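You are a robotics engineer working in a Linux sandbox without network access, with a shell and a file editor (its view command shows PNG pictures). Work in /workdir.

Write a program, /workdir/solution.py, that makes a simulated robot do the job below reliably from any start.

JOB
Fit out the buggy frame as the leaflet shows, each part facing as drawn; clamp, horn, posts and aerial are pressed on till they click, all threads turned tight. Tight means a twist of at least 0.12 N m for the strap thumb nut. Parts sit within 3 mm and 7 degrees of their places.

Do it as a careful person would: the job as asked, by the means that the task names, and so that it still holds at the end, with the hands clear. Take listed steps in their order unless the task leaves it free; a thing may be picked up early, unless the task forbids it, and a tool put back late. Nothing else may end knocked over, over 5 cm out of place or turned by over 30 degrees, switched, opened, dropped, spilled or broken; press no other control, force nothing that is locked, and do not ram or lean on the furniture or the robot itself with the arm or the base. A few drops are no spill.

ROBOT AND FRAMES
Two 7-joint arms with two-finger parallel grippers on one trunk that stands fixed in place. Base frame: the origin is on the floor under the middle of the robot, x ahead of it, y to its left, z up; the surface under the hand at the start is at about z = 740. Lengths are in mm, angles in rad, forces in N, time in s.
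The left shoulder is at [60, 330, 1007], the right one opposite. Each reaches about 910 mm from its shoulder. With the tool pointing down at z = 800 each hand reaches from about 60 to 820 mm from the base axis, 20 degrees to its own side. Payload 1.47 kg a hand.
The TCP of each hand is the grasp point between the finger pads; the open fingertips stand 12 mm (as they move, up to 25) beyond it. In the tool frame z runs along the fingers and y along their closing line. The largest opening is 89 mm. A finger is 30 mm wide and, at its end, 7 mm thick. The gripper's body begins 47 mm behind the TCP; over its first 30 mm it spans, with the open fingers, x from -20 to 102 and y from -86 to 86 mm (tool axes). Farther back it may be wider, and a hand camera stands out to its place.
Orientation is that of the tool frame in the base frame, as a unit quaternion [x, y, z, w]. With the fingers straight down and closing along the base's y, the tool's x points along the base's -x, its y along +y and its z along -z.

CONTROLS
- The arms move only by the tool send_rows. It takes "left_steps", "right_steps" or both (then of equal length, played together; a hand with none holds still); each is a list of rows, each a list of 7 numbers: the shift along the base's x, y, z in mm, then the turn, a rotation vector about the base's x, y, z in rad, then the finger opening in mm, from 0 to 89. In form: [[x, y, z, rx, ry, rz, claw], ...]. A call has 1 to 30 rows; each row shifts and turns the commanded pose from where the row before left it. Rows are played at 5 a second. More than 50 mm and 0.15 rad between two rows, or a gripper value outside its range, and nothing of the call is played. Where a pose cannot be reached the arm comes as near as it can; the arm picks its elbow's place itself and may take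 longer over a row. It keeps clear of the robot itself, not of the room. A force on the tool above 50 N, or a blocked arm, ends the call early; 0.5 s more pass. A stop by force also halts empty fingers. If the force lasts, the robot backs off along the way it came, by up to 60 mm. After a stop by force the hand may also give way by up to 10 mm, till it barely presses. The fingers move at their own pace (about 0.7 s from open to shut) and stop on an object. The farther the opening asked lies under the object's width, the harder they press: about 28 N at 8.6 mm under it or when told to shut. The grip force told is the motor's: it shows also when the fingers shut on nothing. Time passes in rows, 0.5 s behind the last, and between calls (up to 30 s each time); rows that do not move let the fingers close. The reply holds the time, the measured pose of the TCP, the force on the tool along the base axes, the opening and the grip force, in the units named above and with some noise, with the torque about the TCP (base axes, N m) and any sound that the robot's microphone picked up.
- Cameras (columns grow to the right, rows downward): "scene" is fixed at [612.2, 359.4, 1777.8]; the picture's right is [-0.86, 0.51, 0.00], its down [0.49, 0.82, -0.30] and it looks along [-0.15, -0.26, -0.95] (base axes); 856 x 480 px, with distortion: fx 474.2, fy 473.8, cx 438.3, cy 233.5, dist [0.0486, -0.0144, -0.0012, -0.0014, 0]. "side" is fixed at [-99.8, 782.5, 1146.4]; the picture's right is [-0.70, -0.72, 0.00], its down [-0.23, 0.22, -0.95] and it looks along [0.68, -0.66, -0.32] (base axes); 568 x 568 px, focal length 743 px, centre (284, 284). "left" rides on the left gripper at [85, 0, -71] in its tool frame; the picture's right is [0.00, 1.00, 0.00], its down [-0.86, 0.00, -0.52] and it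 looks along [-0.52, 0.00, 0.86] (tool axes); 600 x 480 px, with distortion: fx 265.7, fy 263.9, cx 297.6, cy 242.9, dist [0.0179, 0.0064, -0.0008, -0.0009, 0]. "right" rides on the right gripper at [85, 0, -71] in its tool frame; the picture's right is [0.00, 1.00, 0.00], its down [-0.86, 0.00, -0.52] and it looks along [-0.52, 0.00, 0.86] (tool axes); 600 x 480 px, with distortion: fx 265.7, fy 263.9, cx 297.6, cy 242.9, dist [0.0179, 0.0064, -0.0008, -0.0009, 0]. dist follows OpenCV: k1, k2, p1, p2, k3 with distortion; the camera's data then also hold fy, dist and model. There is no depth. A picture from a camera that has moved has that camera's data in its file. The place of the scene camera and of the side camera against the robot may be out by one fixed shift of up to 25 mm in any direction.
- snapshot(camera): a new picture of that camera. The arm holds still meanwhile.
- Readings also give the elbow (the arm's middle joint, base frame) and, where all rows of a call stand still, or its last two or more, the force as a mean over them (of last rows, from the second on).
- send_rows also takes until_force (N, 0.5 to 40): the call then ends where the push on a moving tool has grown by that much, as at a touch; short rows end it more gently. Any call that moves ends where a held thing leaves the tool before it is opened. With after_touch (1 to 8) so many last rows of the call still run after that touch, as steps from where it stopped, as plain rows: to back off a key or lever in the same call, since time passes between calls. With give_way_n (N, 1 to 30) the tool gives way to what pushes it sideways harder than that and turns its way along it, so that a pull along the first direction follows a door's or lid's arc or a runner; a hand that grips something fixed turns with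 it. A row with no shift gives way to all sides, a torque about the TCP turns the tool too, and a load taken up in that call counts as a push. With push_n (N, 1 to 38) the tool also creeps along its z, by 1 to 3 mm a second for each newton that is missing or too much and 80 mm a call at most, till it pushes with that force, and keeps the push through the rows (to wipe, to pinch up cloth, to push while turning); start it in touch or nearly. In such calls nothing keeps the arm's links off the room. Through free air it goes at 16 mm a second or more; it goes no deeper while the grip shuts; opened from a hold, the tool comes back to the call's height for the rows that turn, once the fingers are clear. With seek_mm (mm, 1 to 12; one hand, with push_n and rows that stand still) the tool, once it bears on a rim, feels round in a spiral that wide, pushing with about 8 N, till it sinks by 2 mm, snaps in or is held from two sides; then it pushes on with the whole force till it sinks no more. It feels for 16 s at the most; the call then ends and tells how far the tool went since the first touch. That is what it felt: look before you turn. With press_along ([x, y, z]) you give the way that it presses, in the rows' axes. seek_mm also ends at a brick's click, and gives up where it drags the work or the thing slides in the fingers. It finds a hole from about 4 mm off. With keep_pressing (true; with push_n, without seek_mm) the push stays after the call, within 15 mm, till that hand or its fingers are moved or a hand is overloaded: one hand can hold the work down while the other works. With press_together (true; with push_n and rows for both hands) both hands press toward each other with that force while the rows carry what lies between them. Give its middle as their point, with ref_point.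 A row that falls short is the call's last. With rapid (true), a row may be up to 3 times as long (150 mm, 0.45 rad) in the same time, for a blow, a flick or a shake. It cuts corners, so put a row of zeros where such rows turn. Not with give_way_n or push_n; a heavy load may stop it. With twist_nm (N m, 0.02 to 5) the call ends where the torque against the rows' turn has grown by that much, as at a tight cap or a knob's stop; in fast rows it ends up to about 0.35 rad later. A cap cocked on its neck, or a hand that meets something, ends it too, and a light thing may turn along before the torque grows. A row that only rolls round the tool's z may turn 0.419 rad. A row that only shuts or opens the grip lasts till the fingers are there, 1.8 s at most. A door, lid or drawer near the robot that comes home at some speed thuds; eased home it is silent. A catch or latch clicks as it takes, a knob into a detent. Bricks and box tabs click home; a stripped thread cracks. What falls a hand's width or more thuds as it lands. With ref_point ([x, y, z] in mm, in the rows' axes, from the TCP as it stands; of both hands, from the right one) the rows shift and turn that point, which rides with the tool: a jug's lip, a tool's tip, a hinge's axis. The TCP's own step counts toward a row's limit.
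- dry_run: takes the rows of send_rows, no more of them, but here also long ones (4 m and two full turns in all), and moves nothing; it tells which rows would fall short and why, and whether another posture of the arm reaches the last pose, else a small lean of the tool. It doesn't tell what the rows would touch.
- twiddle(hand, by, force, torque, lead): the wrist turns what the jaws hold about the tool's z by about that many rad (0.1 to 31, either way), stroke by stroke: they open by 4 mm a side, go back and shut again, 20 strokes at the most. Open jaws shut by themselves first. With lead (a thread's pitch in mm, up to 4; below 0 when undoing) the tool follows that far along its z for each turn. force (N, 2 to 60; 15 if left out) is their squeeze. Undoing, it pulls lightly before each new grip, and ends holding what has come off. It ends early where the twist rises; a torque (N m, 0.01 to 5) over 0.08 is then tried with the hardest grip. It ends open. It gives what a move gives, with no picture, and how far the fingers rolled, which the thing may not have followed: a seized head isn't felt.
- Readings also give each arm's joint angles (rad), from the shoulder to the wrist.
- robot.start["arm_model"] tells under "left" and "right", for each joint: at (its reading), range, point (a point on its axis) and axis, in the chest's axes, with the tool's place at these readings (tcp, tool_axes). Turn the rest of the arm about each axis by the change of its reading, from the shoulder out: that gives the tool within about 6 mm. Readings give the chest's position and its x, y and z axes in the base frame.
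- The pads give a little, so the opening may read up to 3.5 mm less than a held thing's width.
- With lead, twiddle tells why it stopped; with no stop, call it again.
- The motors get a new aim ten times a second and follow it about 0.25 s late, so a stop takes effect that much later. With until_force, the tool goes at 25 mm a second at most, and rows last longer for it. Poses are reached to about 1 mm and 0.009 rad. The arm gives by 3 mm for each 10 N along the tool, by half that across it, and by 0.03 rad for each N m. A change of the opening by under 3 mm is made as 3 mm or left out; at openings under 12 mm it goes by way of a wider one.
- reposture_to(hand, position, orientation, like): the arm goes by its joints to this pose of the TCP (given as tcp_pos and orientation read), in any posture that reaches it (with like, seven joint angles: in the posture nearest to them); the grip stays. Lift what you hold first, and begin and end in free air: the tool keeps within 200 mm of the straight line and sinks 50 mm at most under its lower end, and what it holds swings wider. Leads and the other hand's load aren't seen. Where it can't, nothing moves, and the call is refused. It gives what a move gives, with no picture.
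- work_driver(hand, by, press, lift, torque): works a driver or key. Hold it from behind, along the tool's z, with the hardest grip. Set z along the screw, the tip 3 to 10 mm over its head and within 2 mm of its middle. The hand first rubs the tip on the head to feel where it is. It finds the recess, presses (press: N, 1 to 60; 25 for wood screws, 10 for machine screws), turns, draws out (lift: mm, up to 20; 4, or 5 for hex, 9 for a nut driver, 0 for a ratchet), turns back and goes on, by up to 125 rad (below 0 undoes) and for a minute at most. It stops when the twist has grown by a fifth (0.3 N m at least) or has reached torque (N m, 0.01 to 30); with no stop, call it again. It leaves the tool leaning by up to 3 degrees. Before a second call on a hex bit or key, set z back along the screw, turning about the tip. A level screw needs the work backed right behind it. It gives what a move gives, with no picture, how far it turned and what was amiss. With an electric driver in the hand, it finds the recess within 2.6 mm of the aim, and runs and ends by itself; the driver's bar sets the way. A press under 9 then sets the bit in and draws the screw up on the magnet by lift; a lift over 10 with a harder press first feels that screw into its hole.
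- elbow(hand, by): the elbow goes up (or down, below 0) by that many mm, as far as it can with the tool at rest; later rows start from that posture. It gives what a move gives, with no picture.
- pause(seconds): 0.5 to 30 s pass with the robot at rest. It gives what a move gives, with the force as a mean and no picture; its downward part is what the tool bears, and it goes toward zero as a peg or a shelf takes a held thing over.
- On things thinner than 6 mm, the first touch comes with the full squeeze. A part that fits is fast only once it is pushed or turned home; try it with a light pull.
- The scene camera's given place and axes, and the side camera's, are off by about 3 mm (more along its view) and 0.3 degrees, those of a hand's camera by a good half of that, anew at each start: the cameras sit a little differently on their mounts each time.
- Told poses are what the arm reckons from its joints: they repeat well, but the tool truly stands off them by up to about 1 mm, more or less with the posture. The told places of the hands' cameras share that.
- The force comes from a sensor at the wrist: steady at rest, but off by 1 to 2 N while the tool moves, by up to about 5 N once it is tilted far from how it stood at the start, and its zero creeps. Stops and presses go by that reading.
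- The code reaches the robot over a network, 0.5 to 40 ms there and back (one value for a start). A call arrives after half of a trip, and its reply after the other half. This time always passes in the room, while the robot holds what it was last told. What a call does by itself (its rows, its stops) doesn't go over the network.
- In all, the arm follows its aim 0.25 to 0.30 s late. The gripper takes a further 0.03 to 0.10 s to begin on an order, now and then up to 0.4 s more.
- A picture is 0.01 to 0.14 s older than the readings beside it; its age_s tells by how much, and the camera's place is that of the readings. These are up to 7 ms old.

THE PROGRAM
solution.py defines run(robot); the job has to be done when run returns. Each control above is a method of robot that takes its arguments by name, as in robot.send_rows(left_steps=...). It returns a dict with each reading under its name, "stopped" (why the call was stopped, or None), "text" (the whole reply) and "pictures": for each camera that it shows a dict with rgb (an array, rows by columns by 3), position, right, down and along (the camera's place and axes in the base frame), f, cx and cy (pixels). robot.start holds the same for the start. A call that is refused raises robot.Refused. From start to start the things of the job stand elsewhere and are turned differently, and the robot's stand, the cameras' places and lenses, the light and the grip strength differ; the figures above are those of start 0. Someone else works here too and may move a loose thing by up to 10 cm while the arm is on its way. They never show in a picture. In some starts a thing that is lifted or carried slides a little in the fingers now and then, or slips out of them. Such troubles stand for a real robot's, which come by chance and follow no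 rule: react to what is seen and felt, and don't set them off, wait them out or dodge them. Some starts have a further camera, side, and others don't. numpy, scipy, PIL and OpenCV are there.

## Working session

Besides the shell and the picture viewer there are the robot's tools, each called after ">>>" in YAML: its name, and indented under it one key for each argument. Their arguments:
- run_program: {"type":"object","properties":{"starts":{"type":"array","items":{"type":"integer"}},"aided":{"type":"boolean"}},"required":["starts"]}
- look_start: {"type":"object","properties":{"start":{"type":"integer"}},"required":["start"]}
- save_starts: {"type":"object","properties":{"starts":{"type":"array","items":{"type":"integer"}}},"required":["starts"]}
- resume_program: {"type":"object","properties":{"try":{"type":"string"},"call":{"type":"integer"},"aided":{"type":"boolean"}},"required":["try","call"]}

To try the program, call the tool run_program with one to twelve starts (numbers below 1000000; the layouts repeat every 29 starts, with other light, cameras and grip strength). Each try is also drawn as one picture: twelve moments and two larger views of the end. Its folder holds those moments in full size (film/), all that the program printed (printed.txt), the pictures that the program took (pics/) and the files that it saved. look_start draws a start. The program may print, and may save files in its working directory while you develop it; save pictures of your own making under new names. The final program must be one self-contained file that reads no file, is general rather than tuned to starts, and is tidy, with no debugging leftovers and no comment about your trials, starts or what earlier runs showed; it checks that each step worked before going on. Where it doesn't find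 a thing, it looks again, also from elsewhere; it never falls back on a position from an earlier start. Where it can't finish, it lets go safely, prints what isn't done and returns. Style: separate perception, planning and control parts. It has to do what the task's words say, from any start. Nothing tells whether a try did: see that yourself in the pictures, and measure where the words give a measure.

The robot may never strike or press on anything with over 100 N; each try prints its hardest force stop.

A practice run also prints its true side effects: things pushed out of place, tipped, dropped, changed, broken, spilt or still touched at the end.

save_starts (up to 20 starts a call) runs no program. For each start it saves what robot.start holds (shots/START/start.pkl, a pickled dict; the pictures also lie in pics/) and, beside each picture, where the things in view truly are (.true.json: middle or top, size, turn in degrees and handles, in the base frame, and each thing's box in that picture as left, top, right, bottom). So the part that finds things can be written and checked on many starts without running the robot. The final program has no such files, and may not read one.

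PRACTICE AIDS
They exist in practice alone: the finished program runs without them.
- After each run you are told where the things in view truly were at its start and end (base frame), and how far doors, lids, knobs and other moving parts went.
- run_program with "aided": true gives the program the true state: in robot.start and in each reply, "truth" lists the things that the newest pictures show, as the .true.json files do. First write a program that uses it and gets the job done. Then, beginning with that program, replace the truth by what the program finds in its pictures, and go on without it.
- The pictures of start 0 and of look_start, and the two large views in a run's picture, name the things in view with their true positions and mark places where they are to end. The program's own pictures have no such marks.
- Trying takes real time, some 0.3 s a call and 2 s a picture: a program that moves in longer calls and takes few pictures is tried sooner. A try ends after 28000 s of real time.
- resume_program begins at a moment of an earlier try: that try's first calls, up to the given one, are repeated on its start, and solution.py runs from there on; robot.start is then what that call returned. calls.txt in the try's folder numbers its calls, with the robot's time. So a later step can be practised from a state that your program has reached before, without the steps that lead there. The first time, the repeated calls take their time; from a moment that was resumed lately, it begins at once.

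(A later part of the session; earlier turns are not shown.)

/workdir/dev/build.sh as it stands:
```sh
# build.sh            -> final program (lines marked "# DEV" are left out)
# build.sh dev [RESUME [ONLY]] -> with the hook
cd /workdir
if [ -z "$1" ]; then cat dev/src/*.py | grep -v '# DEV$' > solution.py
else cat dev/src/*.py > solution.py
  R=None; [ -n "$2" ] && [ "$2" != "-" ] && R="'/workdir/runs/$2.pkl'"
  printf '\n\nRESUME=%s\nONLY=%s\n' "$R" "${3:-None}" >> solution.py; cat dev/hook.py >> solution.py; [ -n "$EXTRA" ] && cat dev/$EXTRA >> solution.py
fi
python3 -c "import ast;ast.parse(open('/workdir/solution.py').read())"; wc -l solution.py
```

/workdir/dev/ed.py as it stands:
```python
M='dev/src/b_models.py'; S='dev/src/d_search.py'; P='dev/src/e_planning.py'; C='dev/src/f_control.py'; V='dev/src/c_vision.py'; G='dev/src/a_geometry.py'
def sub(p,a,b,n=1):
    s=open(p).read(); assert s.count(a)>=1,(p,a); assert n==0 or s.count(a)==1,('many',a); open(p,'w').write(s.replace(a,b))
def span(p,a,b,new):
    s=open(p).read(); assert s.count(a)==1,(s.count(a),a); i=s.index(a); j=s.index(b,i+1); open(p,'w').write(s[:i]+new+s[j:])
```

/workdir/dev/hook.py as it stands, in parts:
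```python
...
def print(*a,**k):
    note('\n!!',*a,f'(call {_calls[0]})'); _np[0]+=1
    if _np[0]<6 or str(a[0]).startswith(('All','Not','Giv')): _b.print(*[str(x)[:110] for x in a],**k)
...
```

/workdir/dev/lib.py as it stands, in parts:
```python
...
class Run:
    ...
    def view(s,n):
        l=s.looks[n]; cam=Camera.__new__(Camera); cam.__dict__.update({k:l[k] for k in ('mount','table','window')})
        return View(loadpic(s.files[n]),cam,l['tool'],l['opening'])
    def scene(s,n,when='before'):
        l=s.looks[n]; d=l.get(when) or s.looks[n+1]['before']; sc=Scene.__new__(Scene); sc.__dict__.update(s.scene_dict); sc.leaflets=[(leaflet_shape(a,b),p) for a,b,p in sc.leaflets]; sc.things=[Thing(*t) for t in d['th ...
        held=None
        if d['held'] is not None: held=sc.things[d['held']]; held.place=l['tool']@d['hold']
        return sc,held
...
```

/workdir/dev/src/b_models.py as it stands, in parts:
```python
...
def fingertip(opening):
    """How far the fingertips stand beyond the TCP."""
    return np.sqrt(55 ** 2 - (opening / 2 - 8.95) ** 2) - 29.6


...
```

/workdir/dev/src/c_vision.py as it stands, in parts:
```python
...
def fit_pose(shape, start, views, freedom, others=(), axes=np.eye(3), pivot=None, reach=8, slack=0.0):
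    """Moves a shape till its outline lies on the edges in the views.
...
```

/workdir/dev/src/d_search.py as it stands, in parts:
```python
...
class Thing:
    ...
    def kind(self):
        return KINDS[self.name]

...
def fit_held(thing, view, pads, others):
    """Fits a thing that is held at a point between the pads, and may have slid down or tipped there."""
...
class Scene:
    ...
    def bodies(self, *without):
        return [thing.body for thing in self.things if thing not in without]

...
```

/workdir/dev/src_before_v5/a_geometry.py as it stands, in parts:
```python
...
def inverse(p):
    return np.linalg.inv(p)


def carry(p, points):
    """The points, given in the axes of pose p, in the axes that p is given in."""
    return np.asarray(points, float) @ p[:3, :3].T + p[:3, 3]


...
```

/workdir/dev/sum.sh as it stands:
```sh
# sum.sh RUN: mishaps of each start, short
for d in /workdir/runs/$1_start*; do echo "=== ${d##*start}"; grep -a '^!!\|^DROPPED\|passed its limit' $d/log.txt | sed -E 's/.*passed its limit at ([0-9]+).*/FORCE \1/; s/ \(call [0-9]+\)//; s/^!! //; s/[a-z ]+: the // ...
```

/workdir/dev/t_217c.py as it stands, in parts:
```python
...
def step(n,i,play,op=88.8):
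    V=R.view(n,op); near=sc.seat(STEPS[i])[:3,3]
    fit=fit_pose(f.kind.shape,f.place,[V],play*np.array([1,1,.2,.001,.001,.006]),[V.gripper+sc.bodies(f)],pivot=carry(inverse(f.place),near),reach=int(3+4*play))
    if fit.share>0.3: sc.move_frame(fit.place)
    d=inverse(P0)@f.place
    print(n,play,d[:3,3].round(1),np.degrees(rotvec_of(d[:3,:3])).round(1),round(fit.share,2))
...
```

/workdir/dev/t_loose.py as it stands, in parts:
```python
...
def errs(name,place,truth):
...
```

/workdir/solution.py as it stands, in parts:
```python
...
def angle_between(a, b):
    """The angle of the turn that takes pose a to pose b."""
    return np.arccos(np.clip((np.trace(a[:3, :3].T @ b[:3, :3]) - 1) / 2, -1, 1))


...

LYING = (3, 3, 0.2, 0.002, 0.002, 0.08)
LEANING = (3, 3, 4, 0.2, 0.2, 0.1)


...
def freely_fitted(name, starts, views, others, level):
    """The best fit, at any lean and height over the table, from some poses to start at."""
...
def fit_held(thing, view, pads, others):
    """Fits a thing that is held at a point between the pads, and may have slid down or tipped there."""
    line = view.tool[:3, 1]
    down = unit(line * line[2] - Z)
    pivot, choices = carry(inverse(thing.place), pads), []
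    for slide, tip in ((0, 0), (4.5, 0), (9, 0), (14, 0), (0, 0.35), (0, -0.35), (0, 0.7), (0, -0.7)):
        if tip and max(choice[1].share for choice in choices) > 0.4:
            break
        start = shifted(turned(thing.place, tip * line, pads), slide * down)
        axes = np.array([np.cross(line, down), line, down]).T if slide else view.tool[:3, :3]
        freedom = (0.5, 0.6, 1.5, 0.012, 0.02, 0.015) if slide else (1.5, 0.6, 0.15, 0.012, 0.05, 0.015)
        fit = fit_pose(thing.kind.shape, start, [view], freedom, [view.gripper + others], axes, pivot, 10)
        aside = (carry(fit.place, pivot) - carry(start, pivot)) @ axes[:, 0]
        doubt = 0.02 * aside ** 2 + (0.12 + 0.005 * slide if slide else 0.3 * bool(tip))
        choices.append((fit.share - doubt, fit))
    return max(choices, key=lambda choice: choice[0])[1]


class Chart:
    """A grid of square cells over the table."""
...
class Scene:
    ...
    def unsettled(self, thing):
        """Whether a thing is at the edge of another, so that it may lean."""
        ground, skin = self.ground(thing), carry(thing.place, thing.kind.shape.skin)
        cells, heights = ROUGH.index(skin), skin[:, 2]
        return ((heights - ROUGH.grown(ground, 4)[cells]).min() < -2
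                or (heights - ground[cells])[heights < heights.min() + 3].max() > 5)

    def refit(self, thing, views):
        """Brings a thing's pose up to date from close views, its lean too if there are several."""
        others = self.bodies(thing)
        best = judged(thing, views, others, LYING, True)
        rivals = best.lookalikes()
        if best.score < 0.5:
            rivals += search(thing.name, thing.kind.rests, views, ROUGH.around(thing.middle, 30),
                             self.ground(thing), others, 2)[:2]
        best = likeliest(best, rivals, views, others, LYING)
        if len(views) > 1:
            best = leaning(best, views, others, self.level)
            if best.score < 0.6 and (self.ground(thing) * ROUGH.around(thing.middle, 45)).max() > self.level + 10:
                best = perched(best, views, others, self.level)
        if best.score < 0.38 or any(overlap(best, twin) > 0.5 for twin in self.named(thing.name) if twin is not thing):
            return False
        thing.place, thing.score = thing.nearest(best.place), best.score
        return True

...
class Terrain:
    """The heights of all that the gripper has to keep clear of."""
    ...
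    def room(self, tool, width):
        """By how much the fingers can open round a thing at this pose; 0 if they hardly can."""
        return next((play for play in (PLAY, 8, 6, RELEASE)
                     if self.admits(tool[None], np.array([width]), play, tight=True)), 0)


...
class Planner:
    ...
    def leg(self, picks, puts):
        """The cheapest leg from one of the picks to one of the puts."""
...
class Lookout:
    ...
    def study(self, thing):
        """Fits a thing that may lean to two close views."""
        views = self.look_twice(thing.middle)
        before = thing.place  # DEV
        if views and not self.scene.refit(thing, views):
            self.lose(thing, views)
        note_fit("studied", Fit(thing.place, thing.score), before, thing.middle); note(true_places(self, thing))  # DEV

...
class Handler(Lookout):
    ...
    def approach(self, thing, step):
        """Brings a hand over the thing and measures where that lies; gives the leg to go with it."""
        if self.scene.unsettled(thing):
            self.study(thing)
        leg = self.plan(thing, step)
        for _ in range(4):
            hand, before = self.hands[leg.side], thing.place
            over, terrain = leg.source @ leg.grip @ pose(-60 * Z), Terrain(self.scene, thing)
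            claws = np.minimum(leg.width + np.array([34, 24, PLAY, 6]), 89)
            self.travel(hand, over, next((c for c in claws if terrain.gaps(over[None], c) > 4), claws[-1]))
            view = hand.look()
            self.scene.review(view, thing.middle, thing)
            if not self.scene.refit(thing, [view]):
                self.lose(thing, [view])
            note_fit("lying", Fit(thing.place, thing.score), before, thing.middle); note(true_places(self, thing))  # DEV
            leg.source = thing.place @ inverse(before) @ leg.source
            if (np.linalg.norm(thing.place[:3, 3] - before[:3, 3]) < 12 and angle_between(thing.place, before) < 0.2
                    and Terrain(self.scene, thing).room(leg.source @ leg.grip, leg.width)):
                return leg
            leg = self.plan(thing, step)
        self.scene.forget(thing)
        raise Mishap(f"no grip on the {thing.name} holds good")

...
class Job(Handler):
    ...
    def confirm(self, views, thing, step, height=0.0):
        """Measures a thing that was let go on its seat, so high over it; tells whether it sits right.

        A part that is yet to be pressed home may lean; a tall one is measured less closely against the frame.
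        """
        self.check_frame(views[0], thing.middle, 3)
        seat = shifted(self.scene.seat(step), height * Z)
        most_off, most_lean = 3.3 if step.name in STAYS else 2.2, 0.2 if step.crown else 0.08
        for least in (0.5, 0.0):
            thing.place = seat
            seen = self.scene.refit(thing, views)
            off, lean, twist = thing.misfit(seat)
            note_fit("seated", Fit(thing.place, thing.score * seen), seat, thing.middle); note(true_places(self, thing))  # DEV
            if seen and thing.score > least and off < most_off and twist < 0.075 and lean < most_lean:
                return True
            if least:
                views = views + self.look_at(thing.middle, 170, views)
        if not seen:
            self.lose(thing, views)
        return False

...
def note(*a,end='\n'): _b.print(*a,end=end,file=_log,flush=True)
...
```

```bash
cd /workdir/dev; cat > t_loose5.py <<'E'
from t_loose import *
np.set_printoptions(precision=1,suppress=True,linewidth=200)
cases={'059_start224':[106,107,108,109,167,168],'062_start237':[112,118,119,120],'062_start254':[57],'062_start252':[77],'062_start243':[29,30,31],'055_start223':[101],'055_start225':[39]}
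FR={'yaw':(1.5,.8,.5,.05,.1,.12),'yaw2':(1.5,.8,.5,.02,.05,.12),'loose':(2.5,.8,2.5,.012,.15,.015),'both':(2,.8,1.5,.02,.12,.1)}
for name,ns in cases.items():
    D=Run(name)
    for n in ns:
        l=D.looks[n]; sc,th=D.scene(n,'before'); v=D.view(n); sa,ta=D.scene(n,'after')
        others=sa.bodies(ta); pads=carry(v.tool,(fingertip(v.opening)-6)*Z); sh=th.kind.shape
        old=fit_held(Thing(th.name,th.place),v,pads,others)
        print(name[-3:],n,th.name,f'{old.share:.2f}',errs(th.name,old.place,l['truth'])[:5],end=' ')
        for key,fr in FR.items():
            f=old
            for _ in range(2): f=fit_pose(sh,f.place,[v],fr,[v.gripper+others],v.tool[:3,:3],carry(inverse(f.place),pads),8)
            print('|',key,f'{f.share:.2f}',errs(th.name,f.place,l['truth'])[:5],end=' ')
        print()
E
timeout 500 python3 t_loose5.py
```

```text
224 106 horn 0.38 [-0.1  0.  -0.7  1.7  5. ] | yaw 0.70 [-0.2 -0.4 -0.8 -1.3 -0.8] | yaw2 0.68 [-0.1 -0.7 -0.7  1.3  1.6] | loose 0.47 [-1.5  0.1 -0.4  1.7  4.8] | both 0.70 [ 0.5 -0.8  0.5 -2.2  2. ] 
224 107 horn 0.39 [-0.1  0.1  0.8  1.7  6. ] | yaw 0.84 [-1.  -0.6 -0.6 -4.3 -0.4] | yaw2 0.66 [-0.2 -1.   0.7  1.7  1.7] | loose 0.43 [-1.9  0.1 -2.  -2.4  5.7] | both 0.66 [-0.3 -1.   0.7  1.8  2.2] 
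224 108 horn 0.41 [ 0.4  0.2 -0.5  0.3  6.1] | yaw 0.83 [-0.6 -0.4 -1.1 -3.9 -0.4] | yaw2 0.72 [ 0.2 -0.7  0.3 -0.8  1.7] | loose 0.45 [-1.5  0.3 -3.  -1.7  5.6] | both 0.71 [ 0.4 -0.7  0.4 -0.9  1.7] 
224 109 horn 0.41 [-0.7  0.1  0.2  0.6  5.8] | yaw 0.90 [-0.8 -0.5  0.6 -3.3 -0.1] | yaw2 0.72 [-0.6 -0.7  0.8 -0.8  1.7] | loose 0.61 [-1.1 -0.1  0.3 -2.7  5.1] | both 0.75 [-0.5 -0.7  0.9 -0.8  1.7] 
224 167 brace 0.65 [ 0.6 -0.5  0.4  5.5 -0.1] | yaw 0.88 [ 0.5  0.2 -0.5  0.3  0.2] | yaw2 0.88 [ 0.5  0.1 -0.5  0.6  0.2] | loose 0.88 [ 0.5  0.2 -0.6  0.2  0.1] | both 0.88 [ 0.5  0.2 -0.6  0.2  0.1] 
224 168 brace 0.65 [ 0.8 -1.   1.1  4.6  0.4] | yaw 0.97 [ 0.6 -0.3  0.1 -1.4  0.5] | yaw2 0.97 [ 0.6 -0.3  0.1 -1.3  0.5] | loose 0.98 [ 0.6 -0.3  0.1 -1.4  0.5] | both 0.98 [ 0.6 -0.3  0.1 -1.4  0.5] 
237 112 horn 0.52 [-1.3 -0.2  0.1  0.2  8.8] | yaw 0.72 [-2.4 -0.3  1.6  8.6 11.3] | yaw2 0.58 [-1.8 -0.2  0.7  2.3  8.3] | loose 0.91 [-4.5 -0.8  3.7 -8.3  9.1] | both 0.92 [-3.8 -0.6  3.  -8.   8.8] 
237 118 horn 0.30 [ 2.3 -0.9 -0.9  4.7  7.9] | yaw 0.67 [ 2.1 -0.1 -0.7  4.2  2.2] | yaw2 0.62 [ 2.2 -0.1 -0.8  4.1  2.1] | loose 0.36 [ 4.3  0.7 -2.9  3.7  6.6] | both 0.65 [ 1.9 -0.1 -0.5  4.   2. ] 
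237 119 horn 0.19 [ 1.7 -0.7 -0.9  4.   7.3] | yaw 0.60 [ 1.8  0.2 -1.   2.2  1.3] | yaw2 0.54 [ 1.8  0.3 -1.   4.   1. ] | loose 0.20 [ 1.2 -0.8 -0.4  4.3  7.4] | both 0.51 [ 2.6  0.3 -1.8  3.2  1.4] 
237 120 horn 0.46 [-0.1  1.   2.   2.8  5.8] | yaw 0.91 [-1.8 -0.2  2.9  0.4  0.8] | yaw2 0.81 [-1.2 -0.1  2.4  3.1  1.1] | loose 0.43 [-0.3  1.   2.2  3.1  5.5] | both 0.81 [-0.1 -0.   1.2  3.8  1.6] 
254 57 horn 0.52 [ 2.7 -6.1  1.6  5.5 11.7] | yaw 0.78 [ 2.1 -6.8  2.1  0.3 15.9] | yaw2 0.75 [ 2.  -6.7  2.1  0.8 17.8] | loose 0.56 [ 2.7 -5.9  1.6  4.9 12. ] | both 0.76 [ 2.  -6.6  2.1  0.5 17.7] 
252 77 horn 0.46 [-0.3  0.3 -0.3  1.9  1.3] | yaw 0.67 [-0.1 -0.5  0.9 -2.4  0.8] | yaw2 0.63 [-0.6 -0.4 -0.1  1.4  0.6] | loose 0.82 [-0.1 -0.5  0.7 -0.4  1. ] | both 0.69 [-0.2 -0.5  0.5 -0.5  0.8] 
243 29 motor 0.50 [-3.9  0.3  2.9  7.   0.8] | yaw 0.52 [-3.7  0.3  2.6  6.   1.3] | yaw2 0.51 [-3.7  0.3  2.6  6.1  1.4] | loose 0.87 [-1.4  0.7  0.  -0.5  0.7] | both 0.87 [-1.4  0.7  0.  -0.5  0.7] 
243 30 motor 0.49 [ 0.3 -3.2  3.4  6.3  1.1] | yaw 0.51 [ 0.3 -2.9  3.1  7.   1. ] | yaw2 0.51 [ 0.3 -2.9  3.1  7.   1. ] | loose 0.87 [ 0.2 -0.3  0.4 -0.2  0.5] | both 0.87 [ 0.2 -0.3  0.4 -0.2  0.5] 
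243 31 motor 0.42 [ 0.3 -3.2  2.6  7.4  0.4] | yaw 0.44 [ 0.4 -3.1  2.5  7.2  0.6] | yaw2 0.43 [ 0.3 -3.1  2.5  7.2  0.6] | loose 0.82 [ 0.4 -0.2 -0.5 -0.3  0.6] | both 0.49 [ 0.3 -2.9  2.3  6.6  0.5] 
223 101 clamp 0.50 [ 1.8  1.1 -2.1  5.3 -0.8] | yaw 0.63 [ 1.8  0.6 -1.5  4.9  1.6] | yaw2 0.64 [ 1.7  0.6 -1.4  4.8  1.4] | loose 0.98 [ 0.3 -0.   1.6  0.8 -1.4] | both 0.98 [ 0.3 -0.   1.6  0.8 -1.6] 
225 39 controller 0.65 [-0.4 -0.3 -0.3 -1.2 -0.2] | yaw 0.74 [-0.5 -0.1 -0.2 -0.8  0.9] | yaw2 0.76 [-0.4 -0.3 -0.3 -1.3  0.1] | loose 0.97 [ 1.3 -0.2  1.2 -6.2 -0. ] | both 0.77 [ 1.3 -0.3  1.2 -6.1 -0.2] 
```

```bash
cd /workdir; python3 - <<'E'
import sys; sys.path.insert(0,'dev')
from ed import *
sub(S,'''    return max(choices, key=lambda choice: choice[0])[1]


class Chart:''','''    best = square = max(choices, key=lambda choice: choice[0])[1]
    for freedom in ASKEW if square.share < 0.55 else ():
        fit = square
        for _ in range(2):
            fit = fit_pose(thing.kind.shape, fit.place, [view], freedom, [view.gripper + others], view.tool[:3, :3],
                           carry(inverse(fit.place), pads), 8)
        if fit.share > max(best.share, square.share + 0.22) and angle_between(fit.place, square.place) > 0.07:
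            best = fit
    return best


class Chart:''')
sub(S,'''    """Fits a thing that is held at a point between the pads, and may have slid down or tipped there."""''',
'''    """Fits a thing that is held at a point between the pads, and may have slid down, tipped or turned there."""''')
sub(S,'''LYING = (3, 3, 0.2, 0.002, 0.002, 0.08)
LEANING = (3, 3, 4, 0.2, 0.2, 0.1)
''','''# How far a fit may shift and turn a thing: one that lies flat, one that leans, one that is held askew.
LYING = (3, 3, 0.2, 0.002, 0.002, 0.08)
LEANING = (3, 3, 4, 0.2, 0.2, 0.1)
ASKEW = (1.5, 0.8, 0.5, 0.02, 0.05, 0.12), (2.5, 0.8, 2.5, 0.012, 0.15, 0.015)
''')
sub(S,'''    def refit(self, thing, views):''','''    def seems_tilted(self, thing, view):
        """Whether a view shows a thing much better at another lean than the one that it was fitted with."""
        free = freely_fitted(thing.name, [thing.place], [view], self.bodies(thing), self.level - 3)
        return free.score > thing.score + 0.15 and angle_between(free.place, thing.place) > 0.12

    def refit(self, thing, views):''')
sub(C,'''        if self.scene.unsettled(thing):
            self.study(thing)
''','''        if studied := self.scene.unsettled(thing):
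            self.study(thing)
''')
sub(C,'''            if (np.linalg.norm(thing.place[:3, 3] - before[:3, 3]) < 12 and angle_between(thing.place, before) < 0.2
                    and Terrain(self.scene, thing).room(leg.source @ leg.grip, leg.width)):
                return leg
''','''            if not studied and (studied := self.scene.seems_tilted(thing, view)):
                note("seems tilted")  # DEV
                self.study(thing)
            elif (np.linalg.norm(thing.place[:3, 3] - before[:3, 3]) < 12 and angle_between(thing.place, before) < 0.2
                  and Terrain(self.scene, thing).room(leg.source @ leg.grip, leg.width)):
                return leg
''')
sub(C,'''        for least in (0.5, 0.0):
            thing.place = seat
''','''        for last in (False, True):
            thing.place = seat
''')
sub(C,'''            if seen and thing.score > least and off < most_off and twist < 0.075 and lean < most_lean:
                return True
            if least:
''','''            if seen and off < most_off and twist < 0.075 and lean < most_lean:
                if last or (thing.score > 0.5 and (step.crown or not self.scene.seems_tilted(thing, views[0]))):
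                    return True
            if not last:
''')
E
grep -n "crown" dev/src/b_models.py | head; bash dev/build.sh; awk 'length>120' solution.py | head; bash dev/build.sh dev - '[0,1,2,3,4,5,6,8,10,11]'
```

```text
217:    A part with a crown is pressed on that point by the shut fingers, any other one on its shoulder.
223:    crown: tuple = None
2561 solution.py
2692 solution.py
```

>>> run_program:
  starts: [243,244,252,237]
  aided: true

```text
start 243: the program ran to its end; ended at 1013 s after 515 calls; force stops 0; side effects: none; picture: runs/063_start243/film.png
truly, at the start (base frame, mm): buggy motor middle [758.0, 211.0, 761.0], turned -168.0 degrees; speed controller middle [423.0, 221.0, 751.0], turned 149.0 degrees; receiver middle [615.0, 211.0, 749.0], turned -58.0 degrees; steering servo middle [482.0, -318.0, 762.0], turned -120.0 degrees; drive pack middle [427.0, 58.0, 751.0], turned -96.0 degrees; pack strap middle [380.0, -202.0, 749.0], turned 89.0 degrees; front buffer middle [633.0, 110.0, 749.0], turned -88.0 degrees; buffer brace middle [473.0, -98.0, 748.0], turned 93.0 degrees; short red damper stay middle [744.0, -372.0, 767.0], turned -90.0 degrees; tall blue damper stay middle [744.0, -428.0, 774.0], turned -90.0 degrees; motor clamp middle [753.0, 115.0, 748.0], turned -1.0 degrees; strap thumb nut middle [433.0, -418.0, 746.0], turned -147.0 degrees; body post middle [632.0, -369.0, 778.0], turned -90.0 degrees; strap thumb nut middle [457.0, -256.0, 746.0], turned -117.0 degrees; body post middle [632.0, -429.0, 778.0], turned -90.0 degrees; servo horn middle [446.0, -369.0, 746.0], turned 14.0 degrees
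truly, at the end (base frame, mm): buggy motor middle [668.0, -20.0, 762.0], turned -90.0 degrees; speed controller middle [666.0, -80.0, 755.0], turned -91.0 degrees; receiver middle [665.0, -122.0, 753.0], turned -91.0 degrees; steering servo middle [665.0, -165.0, 766.0], turned -90.0 degrees; drive pack middle [592.0, -91.0, 755.0], turned 89.0 degrees; pack strap middle [592.0, -90.0, 776.0], turned -91.0 degrees; front buffer middle [633.0, 110.0, 749.0], turned -88.0 degrees; buffer brace middle [473.0, -98.0, 748.0], turned 93.0 degrees; short red damper stay middle [744.0, -372.0, 767.0], turned -90.0 degrees; tall blue damper stay middle [744.0, -428.0, 774.0], turned -90.0 degrees; motor clamp middle [669.0, -26.0, 767.0], turned 90.0 degrees; strap thumb nut middle [593.0, -13.0, 779.0], turned -47.0 degrees; body post middle [632.0, -369.0, 778.0], turned -90.0 degrees; strap thumb nut middle [591.0, -169.0, 779.0], turned 116.0 degrees; body post middle [632.0, -429.0, 778.0], turned -90.0 degrees; servo horn middle [655.0, -175.0, 791.0], turned -90.0 degrees
motor: the motor is not home
horn: the horn is not home
All parts are fitted.

start 244: the program ran to its end; ended at 993 s after 490 calls; force stops 0; side effects: none; picture: runs/063_start244/film.png
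truly, at the start (base frame, mm): buggy motor middle [651.0, 294.0, 758.0], turned -171.0 degrees; speed controller middle [681.0, 213.0, 751.0], turned 76.0 degrees; receiver middle [439.0, 233.0, 749.0], turned 86.0 degrees; steering servo middle [310.0, -287.0, 762.0], turned -136.0 degrees; drive pack middle [293.0, 98.0, 751.0], turned -81.0 degrees; pack strap middle [344.0, -78.0, 749.0], turned -84.0 degrees; front buffer middle [411.0, 161.0, 749.0], turned -83.0 degrees; buffer brace middle [270.0, -81.0, 748.0], turned 3.0 degrees; short red damper stay middle [559.0, -291.0, 767.0], turned -91.0 degrees; tall blue damper stay middle [558.0, -347.0, 774.0], turned -91.0 degrees; motor clamp middle [296.0, 255.0, 748.0], turned 102.0 degrees; strap thumb nut middle [238.0, -392.0, 746.0], turned -74.0 degrees; body post middle [447.0, -287.0, 778.0], turned -91.0 degrees; strap thumb nut middle [635.0, -331.0, 746.0], turned 75.0 degrees; body post middle [446.0, -347.0, 778.0], turned -91.0 degrees; servo horn middle [247.0, -239.0, 746.0], turned -137.0 degrees
truly, at the end (base frame, mm): buggy motor middle [522.0, 5.0, 762.0], turned -101.0 degrees; speed controller middle [509.0, -54.0, 755.0], turned -101.0 degrees; receiver middle [501.0, -95.0, 753.0], turned -101.0 degrees; steering servo middle [492.0, -138.0, 766.0], turned -102.0 degrees; drive pack middle [434.0, -52.0, 755.0], turned 79.0 degrees; pack strap middle [434.0, -52.0, 776.0], turned -102.0 degrees; front buffer middle [411.0, 161.0, 749.0], turned -83.0 degrees; buffer brace middle [270.0, -81.0, 748.0], turned 3.0 degrees; short red damper stay middle [559.0, -291.0, 767.0], turned -91.0 degrees; tall blue damper stay middle [558.0, -347.0, 774.0], turned -91.0 degrees; motor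 clamp middle [522.0, -2.0, 767.0], turned -101.0 degrees; strap thumb nut middle [449.0, 25.0, 779.0], turned -129.0 degrees; body post middle [447.0, -287.0, 778.0], turned -91.0 degrees; strap thumb nut middle [418.0, -128.0, 779.0], turned 168.0 degrees; body post middle [446.0, -347.0, 778.0], turned -91.0 degrees; servo horn middle [481.0, -146.0, 791.0], turned -101.0 degrees
motor: the motor is not home
motor: the motor slipped
horn: the frame is not where it was
All parts are fitted.

start 252: the program ran to its end; ended at 969 s after 502 calls; force stops 0; side effects: none; picture: runs/063_start252/film.png
truly, at the start (base frame, mm): buggy motor middle [498.0, 348.0, 758.0], turned -140.0 degrees; speed controller middle [808.0, 191.0, 751.0], turned 144.0 degrees; receiver middle [423.0, 169.0, 749.0], turned -104.0 degrees; steering servo middle [383.0, -135.0, 762.0], turned 59.0 degrees; drive pack middle [372.0, 285.0, 751.0], turned 83.0 degrees; pack strap middle [449.0, -105.0, 749.0], turned -95.0 degrees; front buffer middle [525.0, 250.0, 749.0], turned -87.0 degrees; buffer brace middle [372.0, -306.0, 748.0], turned -103.0 degrees; short red damper stay middle [651.0, -255.0, 767.0], turned -83.0 degrees; tall blue damper stay middle [657.0, -311.0, 774.0], turned -83.0 degrees; motor clamp middle [414.0, 41.0, 748.0], turned -83.0 degrees; strap thumb nut middle [418.0, -241.0, 746.0], turned -115.0 degrees; body post middle [539.0, -266.0, 778.0], turned -83.0 degrees; strap thumb nut middle [349.0, -254.0, 746.0], turned 179.0 degrees; body post middle [546.0, -325.0, 778.0], turned -83.0 degrees; servo horn middle [361.0, -69.0, 746.0], turned -29.0 degrees
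truly, at the end (base frame, mm): buggy motor middle [619.0, 81.0, 762.0], turned -90.0 degrees; speed controller middle [617.0, 20.0, 755.0], turned 90.0 degrees; receiver middle [617.0, -22.0, 753.0], turned -90.0 degrees; steering servo middle [617.0, -65.0, 766.0], turned -90.0 degrees; drive pack middle [543.0, 8.0, 755.0], turned -90.0 degrees; pack strap middle [544.0, 8.0, 776.0], turned -90.0 degrees; front buffer middle [525.0, 250.0, 749.0], turned -87.0 degrees; buffer brace middle [372.0, -306.0, 748.0], turned -103.0 degrees; short red damper stay middle [651.0, -255.0, 767.0], turned -83.0 degrees; tall blue damper stay middle [657.0, -311.0, 774.0], turned -83.0 degrees; motor clamp middle [619.0, 74.0, 767.0], turned -90.0 degrees; strap thumb nut middle [543.0, -70.0, 779.0], turned -93.0 degrees; body post middle [539.0, -266.0, 778.0], turned -83.0 degrees; strap thumb nut middle [543.0, 86.0, 779.0], turned 123.0 degrees; body post middle [546.0, -325.0, 778.0], turned -83.0 degrees; servo horn middle [608.0, -75.0, 791.0], turned -90.0 degrees
motor: the motor is not home
motor: the motor is not home
horn: the horn is not home
All parts are fitted.

start 237: the program ran to its end; ended at 1014 s after 511 calls; force stops 0; side effects: none; picture: runs/063_start237/film.png
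truly, at the start (base frame, mm): buggy motor middle [485.0, 250.0, 758.0], turned -53.0 degrees; speed controller middle [746.0, 294.0, 751.0], turned 60.0 degrees; receiver middle [424.0, 166.0, 749.0], turned -30.0 degrees; steering servo middle [359.0, -273.0, 762.0], turned -166.0 degrees; drive pack middle [344.0, 150.0, 751.0], turned -76.0 degrees; pack strap middle [444.0, -103.0, 749.0], turned -93.0 degrees; front buffer middle [491.0, 330.0, 749.0], turned 85.0 degrees; buffer brace middle [359.0, -111.0, 748.0], turned 144.0 degrees; short red damper stay middle [650.0, -253.0, 767.0], turned -90.0 degrees; tall blue damper stay middle [650.0, -309.0, 774.0], turned -90.0 degrees; motor clamp middle [443.0, 82.0, 748.0], turned 23.0 degrees; strap thumb nut middle [340.0, 34.0, 746.0], turned -115.0 degrees; body post middle [538.0, -251.0, 778.0], turned -90.0 degrees; strap thumb nut middle [428.0, -251.0, 746.0], turned -65.0 degrees; body post middle [538.0, -311.0, 778.0], turned -90.0 degrees; servo horn middle [567.0, -219.0, 746.0], turned -1.0 degrees
truly, at the end (base frame, mm): buggy motor middle [621.0, 77.0, 762.0], turned -92.0 degrees; speed controller middle [616.0, 16.0, 755.0], turned 88.0 degrees; receiver middle [615.0, -25.0, 753.0], turned -92.0 degrees; steering servo middle [614.0, -69.0, 766.0], turned -92.0 degrees; drive pack middle [542.0, 7.0, 755.0], turned 88.0 degrees; pack strap middle [542.0, 7.0, 776.0], turned -93.0 degrees; front buffer middle [491.0, 330.0, 749.0], turned 85.0 degrees; buffer brace middle [359.0, -111.0, 748.0], turned 144.0 degrees; short red damper stay middle [650.0, -253.0, 767.0], turned -90.0 degrees; tall blue damper stay middle [650.0, -309.0, 774.0], turned -90.0 degrees; motor clamp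 middle [620.0, 71.0, 767.0], turned -92.0 degrees; strap thumb nut middle [545.0, 85.0, 779.0], turned 13.0 degrees; body post middle [538.0, -251.0, 778.0], turned -90.0 degrees; strap thumb nut middle [539.0, -70.0, 779.0], turned 39.0 degrees; body post middle [538.0, -311.0, 778.0], turned -90.0 degrees; servo horn middle [604.0, -78.0, 791.0], turned -93.0 degrees
receiver: the fingers missed the receiver
motor: the motor is not home
All parts are fitted.
```

```bash
cd /workdir; bash dev/sum.sh 063; for s in 243 244 252 237; do echo "#### $s"; grep -a -n -A14 '^== motor' runs/063_start$s/log.txt | cut -c1-260 | head -44; done
```

```text
=== 237
fingers missed the receiver|motor is not home|All parts are fitted.|
=== 243
motor is not home|horn is not home|All parts are fitted.|
=== 244
motor is not home|frame is not where it was|All parts are fitted.|
=== 252
2 motor is not home|horn is not home|All parts are fitted.|
#### 243
33:== motor: left w36.0 last True square True cost 8.8 t=205.2 [23, 0] grip 35.9 False
34-weight 1.4 #34 held 0.34 0.7 -0.1 -0.0 | 0.0 2.0 0.5; TRUE [ 0.3 -0.1 -1.1] tilt 11/81 yaw -169.0/32
35-#35 frame 0.62 -0.6 0.0 -0.3 | 0.0 -0.1 -0.2; held 0.61 0.1 0.1 -0.0 | 0.0 -0.4 -0.3; TRUE [ 0.2 -0.2  0.2] tilt 23/89 yaw -90.0/90
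36-sag 0.0 #36 frame 0.65 0.5 -0.9 -0.0 | -0.0 -0.0 0.1; held 0.59 0.1 0.0 -0.0 | -0.0 0.1 -0.0; TRUE [-0.1  0.3 -1. ] tilt 22/90 yaw -90.0/90
37-#37 frame 0.60 0.1 -0.3 0.0 | -0.0 -0.0 0.1; held 0.59 0.0 -0.0 -0.0 | 0.0 -0.0 0.0; TRUE [-0.   0.3  0.4] tilt 22/90 yaw -90.0/90
38-over [-0.1 -0.1] rubs 6.0 down [-0.6  0.2  0.7]
39-#38 frame 0.70 -0.3 1.0 0.2 | -0.0 -0.0 -0.2; seated 0.73 3.0 -1.4 0.1 | 0.0 0.0 -0.3; TRUE [0.1 0.5 0.1] tilt 34/90 yaw -90.0/90
40-#39 seated 0.74 3.1 -1.5 0.1 | 0.0 -0.0 -0.2; TRUE [0.1 0.6 0.1] tilt 34/90 yaw -90.0/90
41-
42-!! motor: the motor is not home (call 144)
43-#40 #41 studied 0.71 0.1 -0.2 0.1 | 0.0 0.0 0.2; TRUE [ 0.   0.8 -0. ] tilt 34/90 yaw -90.0/90
44-#42 lying 0.70 -0.1 0.9 0.0 | 0.0 0.0 -0.4; TRUE [ 0.1 -0.1 -0. ] tilt 34/90 yaw -90.0/89
45:== motor: left w36.0 last True square True cost 3.4 t=241.5 [0, 0] grip 35.3 False
46-weight 1.1 #43 held 0.67 -0.0 0.0 -0.0 | -0.0 1.4 0.1; TRUE [ 0.1 -0.2 -1.1] tilt 34/91 yaw -91.0/90
47-#44 frame 0.65 -0.1 -0.1 -0.1 | 0.1 -0.1 -0.0; held 0.73 -0.1 0.1 -0.0 | 0.0 -0.5 -0.2; TRUE [ 0.2 -0.1 -0.4] tilt 34/90 yaw -90.0/90
48-sag 0.0 #45 frame 0.52 0.0 -0.1 0.1 | -0.0 0.0 0.0; held 0.72 0.1 -0.1 0.1 | -0.0 0.7 0.3; TRUE [ 0.4 -0.3 -0. ] tilt 34/91 yaw -91.0/89
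49-over [-0.   0.3] down [ 0.5 -0.   0.5]
50-#46 frame 0.75 0.1 0.2 0.2 | -0.0 -0.0 -0.1; seated 0.77 0.2 -0.5 0.1 | 0.0 0.0 0.2; TRUE [-0.1 -0.4 -0. ] tilt 34/90 yaw -90.0/90
51-<<state3 call 170 clock 260.7 real 269 cpu 44>>
52-#47 lying 0.75 -0.8 0.4 -0.2 | 0.0 -0.0 -0.1; TRUE [-0.2  0.4 -0.2] tilt 0/0 yaw -96.0/84
53-== pack: left w46.0 last True square True cost 1.7 t=263.7 [0, 0] grip 46.0 False
54-weight 3.4 #48 held 0.89 0.4 -0.0 0.1 | 0.1 -0.2 -0.0; TRUE [ 0.7  0.4 -0.1] tilt 0/0 yaw -96.0/84
55-#49 frame 0.69 0.3 -1.0 0.5 | -0.1 0.1 0.0; held 0.81 -0.1 0.0 -0.1 | -0.1 -0.3 0.0; TRUE [-0.2 -0.7  0. ] tilt 1/1 yaw 90.0/-90
56-sag 0.4 #50 frame 0.53 -0.5 0.0 -0.0 | 0.0 -0.0 -0.1; held 0.79 -0.0 -0.0 0.0 | 0.1 -0.0 0.0; TRUE [-0.1  0.2  1. ] tilt 0/0 yaw 90.0/-91
57-#51 frame 0.56 0.2 -0.4 -0.0 | -0.0 0.0 0.1; held 0.75 -0.0 0.0 -0.0 | -0.1 0.0 -0.0; TRUE [ 0.  -0.7  0.5] tilt 0/0 yaw 90.0/-90
58-over [0.4 0. ] down [ 0.5  0.1 -0.6]
59-#52 frame 0.76 -0.1 -0.2 0.0 | -0.0 0.0 -0.0; seated 0.77 0.3 -0.4 -0.2 | -0.0 0.0 0.0; TRUE [ 0.1  0.2 -0.5] tilt 0/0 yaw 90.0/-90
#### 244
29:== motor: left w36.0 last True square True cost 1.4 t=186.9 [0, 0] grip 36.0 False
30-weight 1.7 #29 held 0.47 -0.8 -0.2 -0.0 | 0.0 2.6 -0.0; TRUE [ 1.8  0.9 -0.3] tilt 0/93 yaw -171.0/-171
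31-#30 frame 0.72 -0.1 2.0 0.3 | -0.1 -0.0 -0.0; held 0.50 1.2 0.2 0.0 | -0.0 -2.8 -0.1; TRUE [ 1.2 -0.2 -0.1] tilt 3/87 yaw -90.0/-90
32-sag 0.1 #31 frame 0.63 0.0 0.0 0.1 | -0.0 0.0 0.0; held 0.57 0.0 -0.0 0.0 | 0.0 0.2 0.1; TRUE [ 0.8  0.2 -0.2] tilt 0/90 yaw -90.0/-89
33-over [ 0.1 -0.7] down [ 0.3  0.3 -0.5]
34-#32 frame 0.79 -0.1 0.9 -0.2 | 0.0 -0.0 0.0; seated 0.75 2.9 -0.6 -0.1 | 0.0 0.0 -0.2; TRUE [ 1.1 -0.5  0.4] tilt 11/90 yaw -90.0/90
35-#33 seated 0.76 2.8 -0.6 -0.0 | 0.0 0.0 -0.1; TRUE [ 1.2 -0.4  0.4] tilt 11/90 yaw -90.0/90
36-
37-!! motor: the motor is not home (call 126)
38-#34 #35 studied 0.75 -0.0 -0.0 -0.0 | 0.0 -0.0 0.1; TRUE [ 1.3 -0.4  0.4] tilt 11/90 yaw -90.0/90
39-#36 lying 0.76 0.4 -0.0 -0.1 | 0.0 0.0 -0.3; TRUE [ 0.9 -0.4  0.5] tilt 11/90 yaw -90.0/90
40:== motor: left w36.0 last True square True cost 1.1 t=220.9 [0, 0] grip 35.3 False
41-weight 1.9 [call 140 send_rows stopped: stopped in row 2 (left hand): the held thing left the tool; the commanded pose is now the measured one]
42-
43-!! motor: the motor slipped (call 140)
44-still 0.0 hunted motor [520.  29. 762.] 0.0
45-#37 #38 studied True 0.75 TRUE [-0.1 -0.4  0.4] tilt 11/90 yaw -89.0/91
46-#39 #40 studied 0.76 -0.0 -0.2 0.1 | 0.0 -0.0 0.0; TRUE [-0.  -0.2  0.4] tilt 11/90 yaw -89.0/91
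47-#41 lying 0.77 -0.4 -0.4 -0.0 | 0.0 0.0 0.0; TRUE [0.4 0.2 0.4] tilt 11/90 yaw -89.0/91
48:== motor: left w36.0 last True square True cost 1.1 t=256.7 [0, 0] grip 35.3 False
49-weight 1.7 #42 held 0.62 0.4 -0.0 0.0 | 0.0 0.4 -0.2; TRUE [ 0.6 -0.3 -0.4] tilt 11/91 yaw -89.0/-88
50-#43 frame 0.67 0.1 0.2 0.4 | 0.0 -0.1 0.0; held 0.69 -0.0 -0.0 0.0 | -0.0 -0.0 0.0; TRUE [1.  0.2 0. ] tilt 12/90 yaw -90.0/-90
51-sag 0.3 #44 frame 0.62 0.2 0.1 0.1 | -0.0 0.0 0.1; held 0.70 0.0 -0.0 0.0 | 0.0 -0.0 0.1; TRUE [ 0.8 -0.5 -0.3] tilt 11/90 yaw -90.0/-90
52-over [0.1 0.1] down [-0.4 -0.7 -0.1]
53-#45 frame 0.82 -0.3 -1.8 -0.1 | -0.0 -0.0 0.1; seated 0.76 0.1 0.8 0.0 | 0.0 -0.0 0.2; TRUE [ 1.  -0.2  0.2] tilt 11/90 yaw -90.0/91
54-<<state3 call 178 clock 275.4 real 278 cpu 46>>
55-#46 lying 0.74 0.6 -0.4 -0.1 | -0.0 -0.0 -0.2; TRUE [ 0.1 -0.4 -0.4] tilt 0/0 yaw -81.0/99
56-== pack: left w46.0 last True square True cost 1.1 t=278.2 [0, 0] grip 45.9 False
57-weight 3.5 #47 held 0.96 -0.3 -0.0 0.3 | 0.0 0.5 -0.0; TRUE [ 1.   0.2 -0.1] tilt 0/0 yaw -81.0/99
58-#48 frame 0.69 0.0 1.4 0.2 | 0.2 0.0 0.0; held 0.90 -0.0 0.0 -0.1 | -0.0 -0.0 -0.0; TRUE [ 0.6 -0.8  0.7] tilt 1/0 yaw 90.0/-90
59-sag 0.4 #49 frame 0.67 0.1 -0.1 -0.0 | -0.0 -0.0 0.0; held 0.78 0.0 -0.0 -0.0 | 0.0 0.0 -0.0; TRUE [ 0.1 -1.   0.7] tilt 1/1 yaw 90.0/-90
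60-over [-0.7 -0.2] down [ 0.2 -0.6  0. ]
61-#50 frame 0.79 -0.2 0.2 -0.1 | -0.0 0.1 -0.1; seated 0.80 0.3 -0.5 -0.1 | -0.0 -0.0 -0.0; TRUE [ 0.4 -0.5 -0.2] tilt 0/0 yaw 90.0/-90
62-<<state4 call 200 clock 304.5 real 307 cpu 48>>
#### 252
30:== motor: left w36.0 last True square True cost 1.0 t=191.8 [0, 0] grip 35.6 False
31-weight 1.8 #29 held 0.42 0.2 -0.1 0.0 | 0.0 3.2 0.2; TRUE [ 0.7  0.6 -1.1] tilt 0/93 yaw -139.0/-139
32-#30 frame 0.65 0.1 0.1 0.1 | 0.0 -0.0 -0.0; held 0.40 0.0 0.1 -0.0 | -0.0 -0.4 -0.3; TRUE [-0.8  0.4 -0.7] tilt 3/90 yaw -90.0/-89
33-sag 0.2 #31 frame 0.54 -0.3 -0.2 0.1 | -0.0 0.0 0.0; held 0.45 1.1 -0.0 0.0 | -0.0 -1.6 0.1; TRUE [-0.4 -0.3 -0.1] tilt 3/88 yaw -90.0/-90
34-#32 frame 0.63 0.2 0.1 0.0 | -0.0 0.0 -0.0; held 0.46 -0.0 0.0 -0.0 | 0.0 -0.1 0.1; TRUE [ 0.1 -0.4  0. ] tilt 1/90 yaw -90.0/-90
35-over [-0.  -0.1] rubs 6.5 down [0.8 0.8 6.6]
36-over [-0.6  0.6] down [-0.   0.9  0.7]
37-#33 frame 0.74 -0.2 -0.1 -0.0 | 0.1 -0.0 0.0; seated 0.57 -2.5 0.0 -0.0 | 0.0 -0.0 0.5; TRUE [-0.6  0.4  0.2] tilt 11/90 yaw -90.0/91
38-#34 seated 0.65 -2.6 0.5 0.0 | 0.0 -0.0 0.1; TRUE [-0.4 -0.   0.2] tilt 11/90 yaw -90.0/90
39-
40-!! motor: the motor is not home (call 134)
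41-#35 #36 studied 0.70 -0.2 0.1 0.0 | 0.0 -0.0 -0.0; TRUE [-0.2 -0.1  0.1] tilt 11/90 yaw -90.0/90
42-#37 lying 0.59 0.3 -0.4 0.0 | 0.0 0.0 0.4; TRUE [-0.5  0.3  0.1] tilt 11/90 yaw -90.0/91
43:== motor: left w36.0 last True square True cost 1.2 t=231.5 [0, 0] grip 35.1 False
44-weight 1.9 #38 held 0.53 -0.0 -0.0 0.0 | -0.0 3.2 -0.1; TRUE [-0.3  0.8 -0.6] tilt 11/93 yaw -90.0/-89
45-#39 frame 0.64 0.1 -0.1 -0.1 | 0.0 -0.0 -0.0; held 0.52 0.1 0.1 0.0 | 0.0 -0.6 0.1; TRUE [-0.1  1.1 -0.6] tilt 11/90 yaw -90.0/-90
46-sag 0.2 #40 frame 0.59 0.0 0.4 0.0 | -0.0 0.0 0.1; held 0.56 0.9 -0.0 0.0 | 0.0 -1.6 -0.0; TRUE [-0.1 -1.  -0. ] tilt 11/88 yaw -90.0/-90
47-#41 frame 0.56 -0.1 -0.3 0.1 | -0.0 0.0 0.0; held 0.54 0.0 0.0 0.0 | -0.0 0.0 -0.0; TRUE [-0.3 -0.4 -0. ] tilt 11/90 yaw -90.0/-90
48-over [ 0.1 -0.2] rubs 6.2 down [-0.6 -0.2  0.3]
49-#42 frame 0.76 0.3 1.0 0.1 | -0.1 -0.1 -0.2; seated 0.67 -1.1 -2.2 0.0 | 0.0 0.0 0.3; TRUE [-0.3  0.6  0. ] tilt 11/90 yaw -90.0/90
50-#43 seated 0.71 -1.1 -1.9 0.1 | 0.0 -0.0 0.3; TRUE [-0.3  0.3 -0. ] tilt 11/90 yaw -90.0/90
51-
52-!! motor: the motor is not home (call 166)
53-#44 #45 studied 0.67 -0.3 0.1 0.0 | 0.0 0.0 0.1; TRUE [ 0.   0.2 -0.1] tilt 11/90 yaw -90.0/91
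54-#46 lying 0.66 0.2 -0.1 -0.0 | 0.0 -0.0 -0.4; TRUE [-0.2  0.3 -0.1] tilt 11/90 yaw -90.0/90
55:== motor: left w36.0 last True square True cost 1.2 t=263.0 [0, 0] grip 35.1 False
56-weight 1.6 #47 held 0.55 -0.3 0.0 -0.0 | -0.0 3.4 0.0; TRUE [ 0.1  0.9 -0.4] tilt 11/93 yaw -90.0/-90
57-#48 frame 0.69 -0.2 0.4 -0.0 | 0.0 -0.1 -0.0; held 0.53 0.1 0.0 0.0 | -0.0 -0.7 -0.1; TRUE [-0.2  0.4 -0.1] tilt 12/89 yaw -90.0/-89
58-sag 0.3 #49 frame 0.54 0.1 0.1 0.0 | -0.0 0.0 0.1; held 0.57 0.9 -0.0 0.0 | -0.0 -1.1 -0.0; TRUE [-0.6 -0.4 -0. ] tilt 11/89 yaw -91.0/-90
59-#50 frame 0.55 -0.2 -0.2 0.1 | -0.0 0.0 -0.1; held 0.59 0.0 0.0 0.0 | 0.0 -0.3 0.1; TRUE [-0.1  0.2 -0.7] tilt 11/89 yaw -90.0/-90
60-over [ 0.  -0.1] down [ 0.5 -0.4  0.3]
61-#51 frame 0.78 0.2 -0.1 0.1 | -0.0 -0.0 0.1; seated 0.60 0.4 -1.3 0.0 | 0.0 -0.0 -0.0; TRUE [-0.7  0.5  0. ] tilt 11/90 yaw -90.0/90
62-<<state3 call 194 clock 282.7 real 297 cpu 54>>
63-#52 lying 0.70 -1.0 -0.3 -0.1 | 0.0 -0.0 -0.1; TRUE [ 0.   0.4 -0.3] tilt 0/0 yaw 83.0/83
64-== pack: left w46.0 last True square True cost 1.1 t=286.0 [0, 0] grip 46.1 False
65-weight 3.3 #53 held 0.90 -0.2 -0.0 0.3 | -0.1 -0.1 -0.3; TRUE [0.3 0.7 0.1] tilt 0/0 yaw 83.0/83
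66-#54 frame 0.62 0.1 -0.6 0.5 | 0.1 -0.1 -0.1; held 0.86 -0.1 0.0 -0.2 | 0.0 -0.4 -0.0; TRUE [ 0.2 -0.3  0.7] tilt 1/1 yaw -90.0/-90
67-sag 0.5 #55 frame 0.54 -0.0 -0.1 -0.0 | 0.0 -0.0 -0.0; held 0.75 -0.0 -0.0 0.0 | 0.0 -0.0 0.0; TRUE [-0.1 -0.4  0.1] tilt 0/0 yaw -90.0/-90
68-#56 frame 0.57 -0.1 0.2 -0.0 | -0.0 -0.0 -0.0; held 0.76 0.0 0.0 -0.0 | -0.0 0.0 0.0; TRUE [ 0.  -1.   0.4] tilt 1/1 yaw -90.0/-90
69-over [-0.4 -0.2] down [ 0.2  0.1 -0.4]
#### 237
49:== motor: left w36.0 last True square True cost 1.1 t=290.9 [0, 0] grip 35.9 False
50-weight 1.6 #44 held 0.64 0.7 -0.1 0.1 | -0.0 0.1 0.2; TRUE [ 0.6 -0.5  0.4] tilt 0/90 yaw -53.0/-53
51-#45 frame 0.82 -0.3 0.3 0.0 | -0.0 -0.0 0.0; held 0.69 0.2 0.1 -0.1 | -0.0 0.2 -0.4; TRUE [ 0.1 -0.4  0.2] tilt 0/90 yaw -90.0/-90
52-sag -0.8 #46 frame 0.77 0.2 -0.2 0.0 | -0.0 0.0 -0.1; held 0.65 -0.2 -0.1 0.0 | 0.0 -0.3 0.1; TRUE [ 0.3 -0.3 -0.4] tilt 1/90 yaw -90.0/-90
53-over [-0.3  0.1] down [ 0.4 -0.   0.3]
54-#47 frame 0.80 -0.0 0.2 -0.1 | 0.0 -0.0 0.1; seated 0.80 2.5 -0.2 0.1 | 0.0 0.0 -0.1; TRUE [ 0.7 -0.6  0.4] tilt 11/90 yaw -90.0/90
55-#48 seated 0.73 2.5 -0.4 0.1 | 0.0 0.0 -0.0; TRUE [ 0.7 -0.5  0.5] tilt 11/90 yaw -90.0/90
56-
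57-!! motor: the motor is not home (call 193)
58-#49 #50 studied 0.63 0.1 -0.4 0.1 | 0.0 -0.0 0.2; TRUE [ 0.7 -0.1  0.4] tilt 11/90 yaw -90.0/90
59-#51 lying 0.62 0.0 -0.4 -0.0 | 0.0 -0.0 -1.0; TRUE [0.7 0.3 0.4] tilt 11/90 yaw -90.0/89
60:== motor: left w36.0 last True square True cost 1.1 t=323.3 [0, 0] grip 35.1 False
61-weight 1.9 #52 held 0.42 0.9 0.0 0.0 | 0.0 0.7 -0.1; TRUE [ 0.5 -0.6  0.2] tilt 11/91 yaw -91.0/-91
62-#53 frame 0.64 0.3 0.8 0.1 | 0.1 -0.0 -0.1; held 0.47 -1.2 -0.0 0.0 | -0.0 1.6 -0.1; TRUE [0.6 1.  0.1] tilt 11/92 yaw -90.0/-90
63-sag -0.9 #54 frame 0.56 0.3 0.1 0.0 | -0.0 0.0 0.0; held 0.49 1.3 -0.0 -0.0 | -0.0 -1.2 0.2; TRUE [-0.5 -0.9  0.2] tilt 11/89 yaw -90.0/-90
64-#55 frame 0.52 -0.3 -0.1 0.0 | -0.0 0.0 -0.1; held 0.52 -0.0 0.0 0.0 | -0.0 -0.0 0.0; TRUE [ 0.6 -0.6  0.4] tilt 11/90 yaw -90.0/-90
65-over [0.1 0.1] down [ 0.5 -0.8  0.3]
66-#56 frame 0.78 -0.1 0.3 0.1 | 0.1 0.0 0.2; seated 0.58 0.5 -1.7 -0.0 | 0.0 0.0 -0.4; TRUE [0.5 0.7 0.2] tilt 11/90 yaw -90.0/90
67-<<state3 call 221 clock 343.2 real 342 cpu 62>>
68-#57 lying 0.62 0.5 -0.4 -0.1 | 0.1 0.0 -0.2; TRUE [ 0.5  0.  -0.3] tilt 0/0 yaw -76.0/104
69-== pack: left w46.0 last True square True cost 1.0 t=346.5 [0, 0] grip 46.0 False
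70-weight 3.1 #58 held 0.86 -0.7 -0.0 0.1 | 0.1 -0.0 0.1; TRUE [0.8 0.3 0.1] tilt 0/0 yaw -76.0/104
71-#59 frame 0.60 0.2 -0.6 0.4 | 0.1 0.1 -0.1; held 0.83 -0.0 0.0 -0.2 | -0.1 -0.2 -0.0; TRUE [ 0.4 -1.3  0.2] tilt 0/1 yaw 90.0/-90
72-sag -0.8 #60 frame 0.51 0.1 -0.3 0.0 | -0.0 0.0 -0.0; held 0.75 -0.1 0.0 0.0 | 0.1 -0.2 0.0; TRUE [-0.  -1.2  0.7] tilt 0/1 yaw 90.0/-90
73-over [-0.  -0.1] down [ 0.2 -0.1 -0.6]
74-#61 frame 0.68 -0.0 -0.2 -0.1 | -0.1 0.1 -0.0; seated 0.75 0.5 -0.4 -0.1 | -0.0 -0.0 0.0; TRUE [ 0.3 -0.9 -0.3] tilt 0/0 yaw 90.0/-90
```

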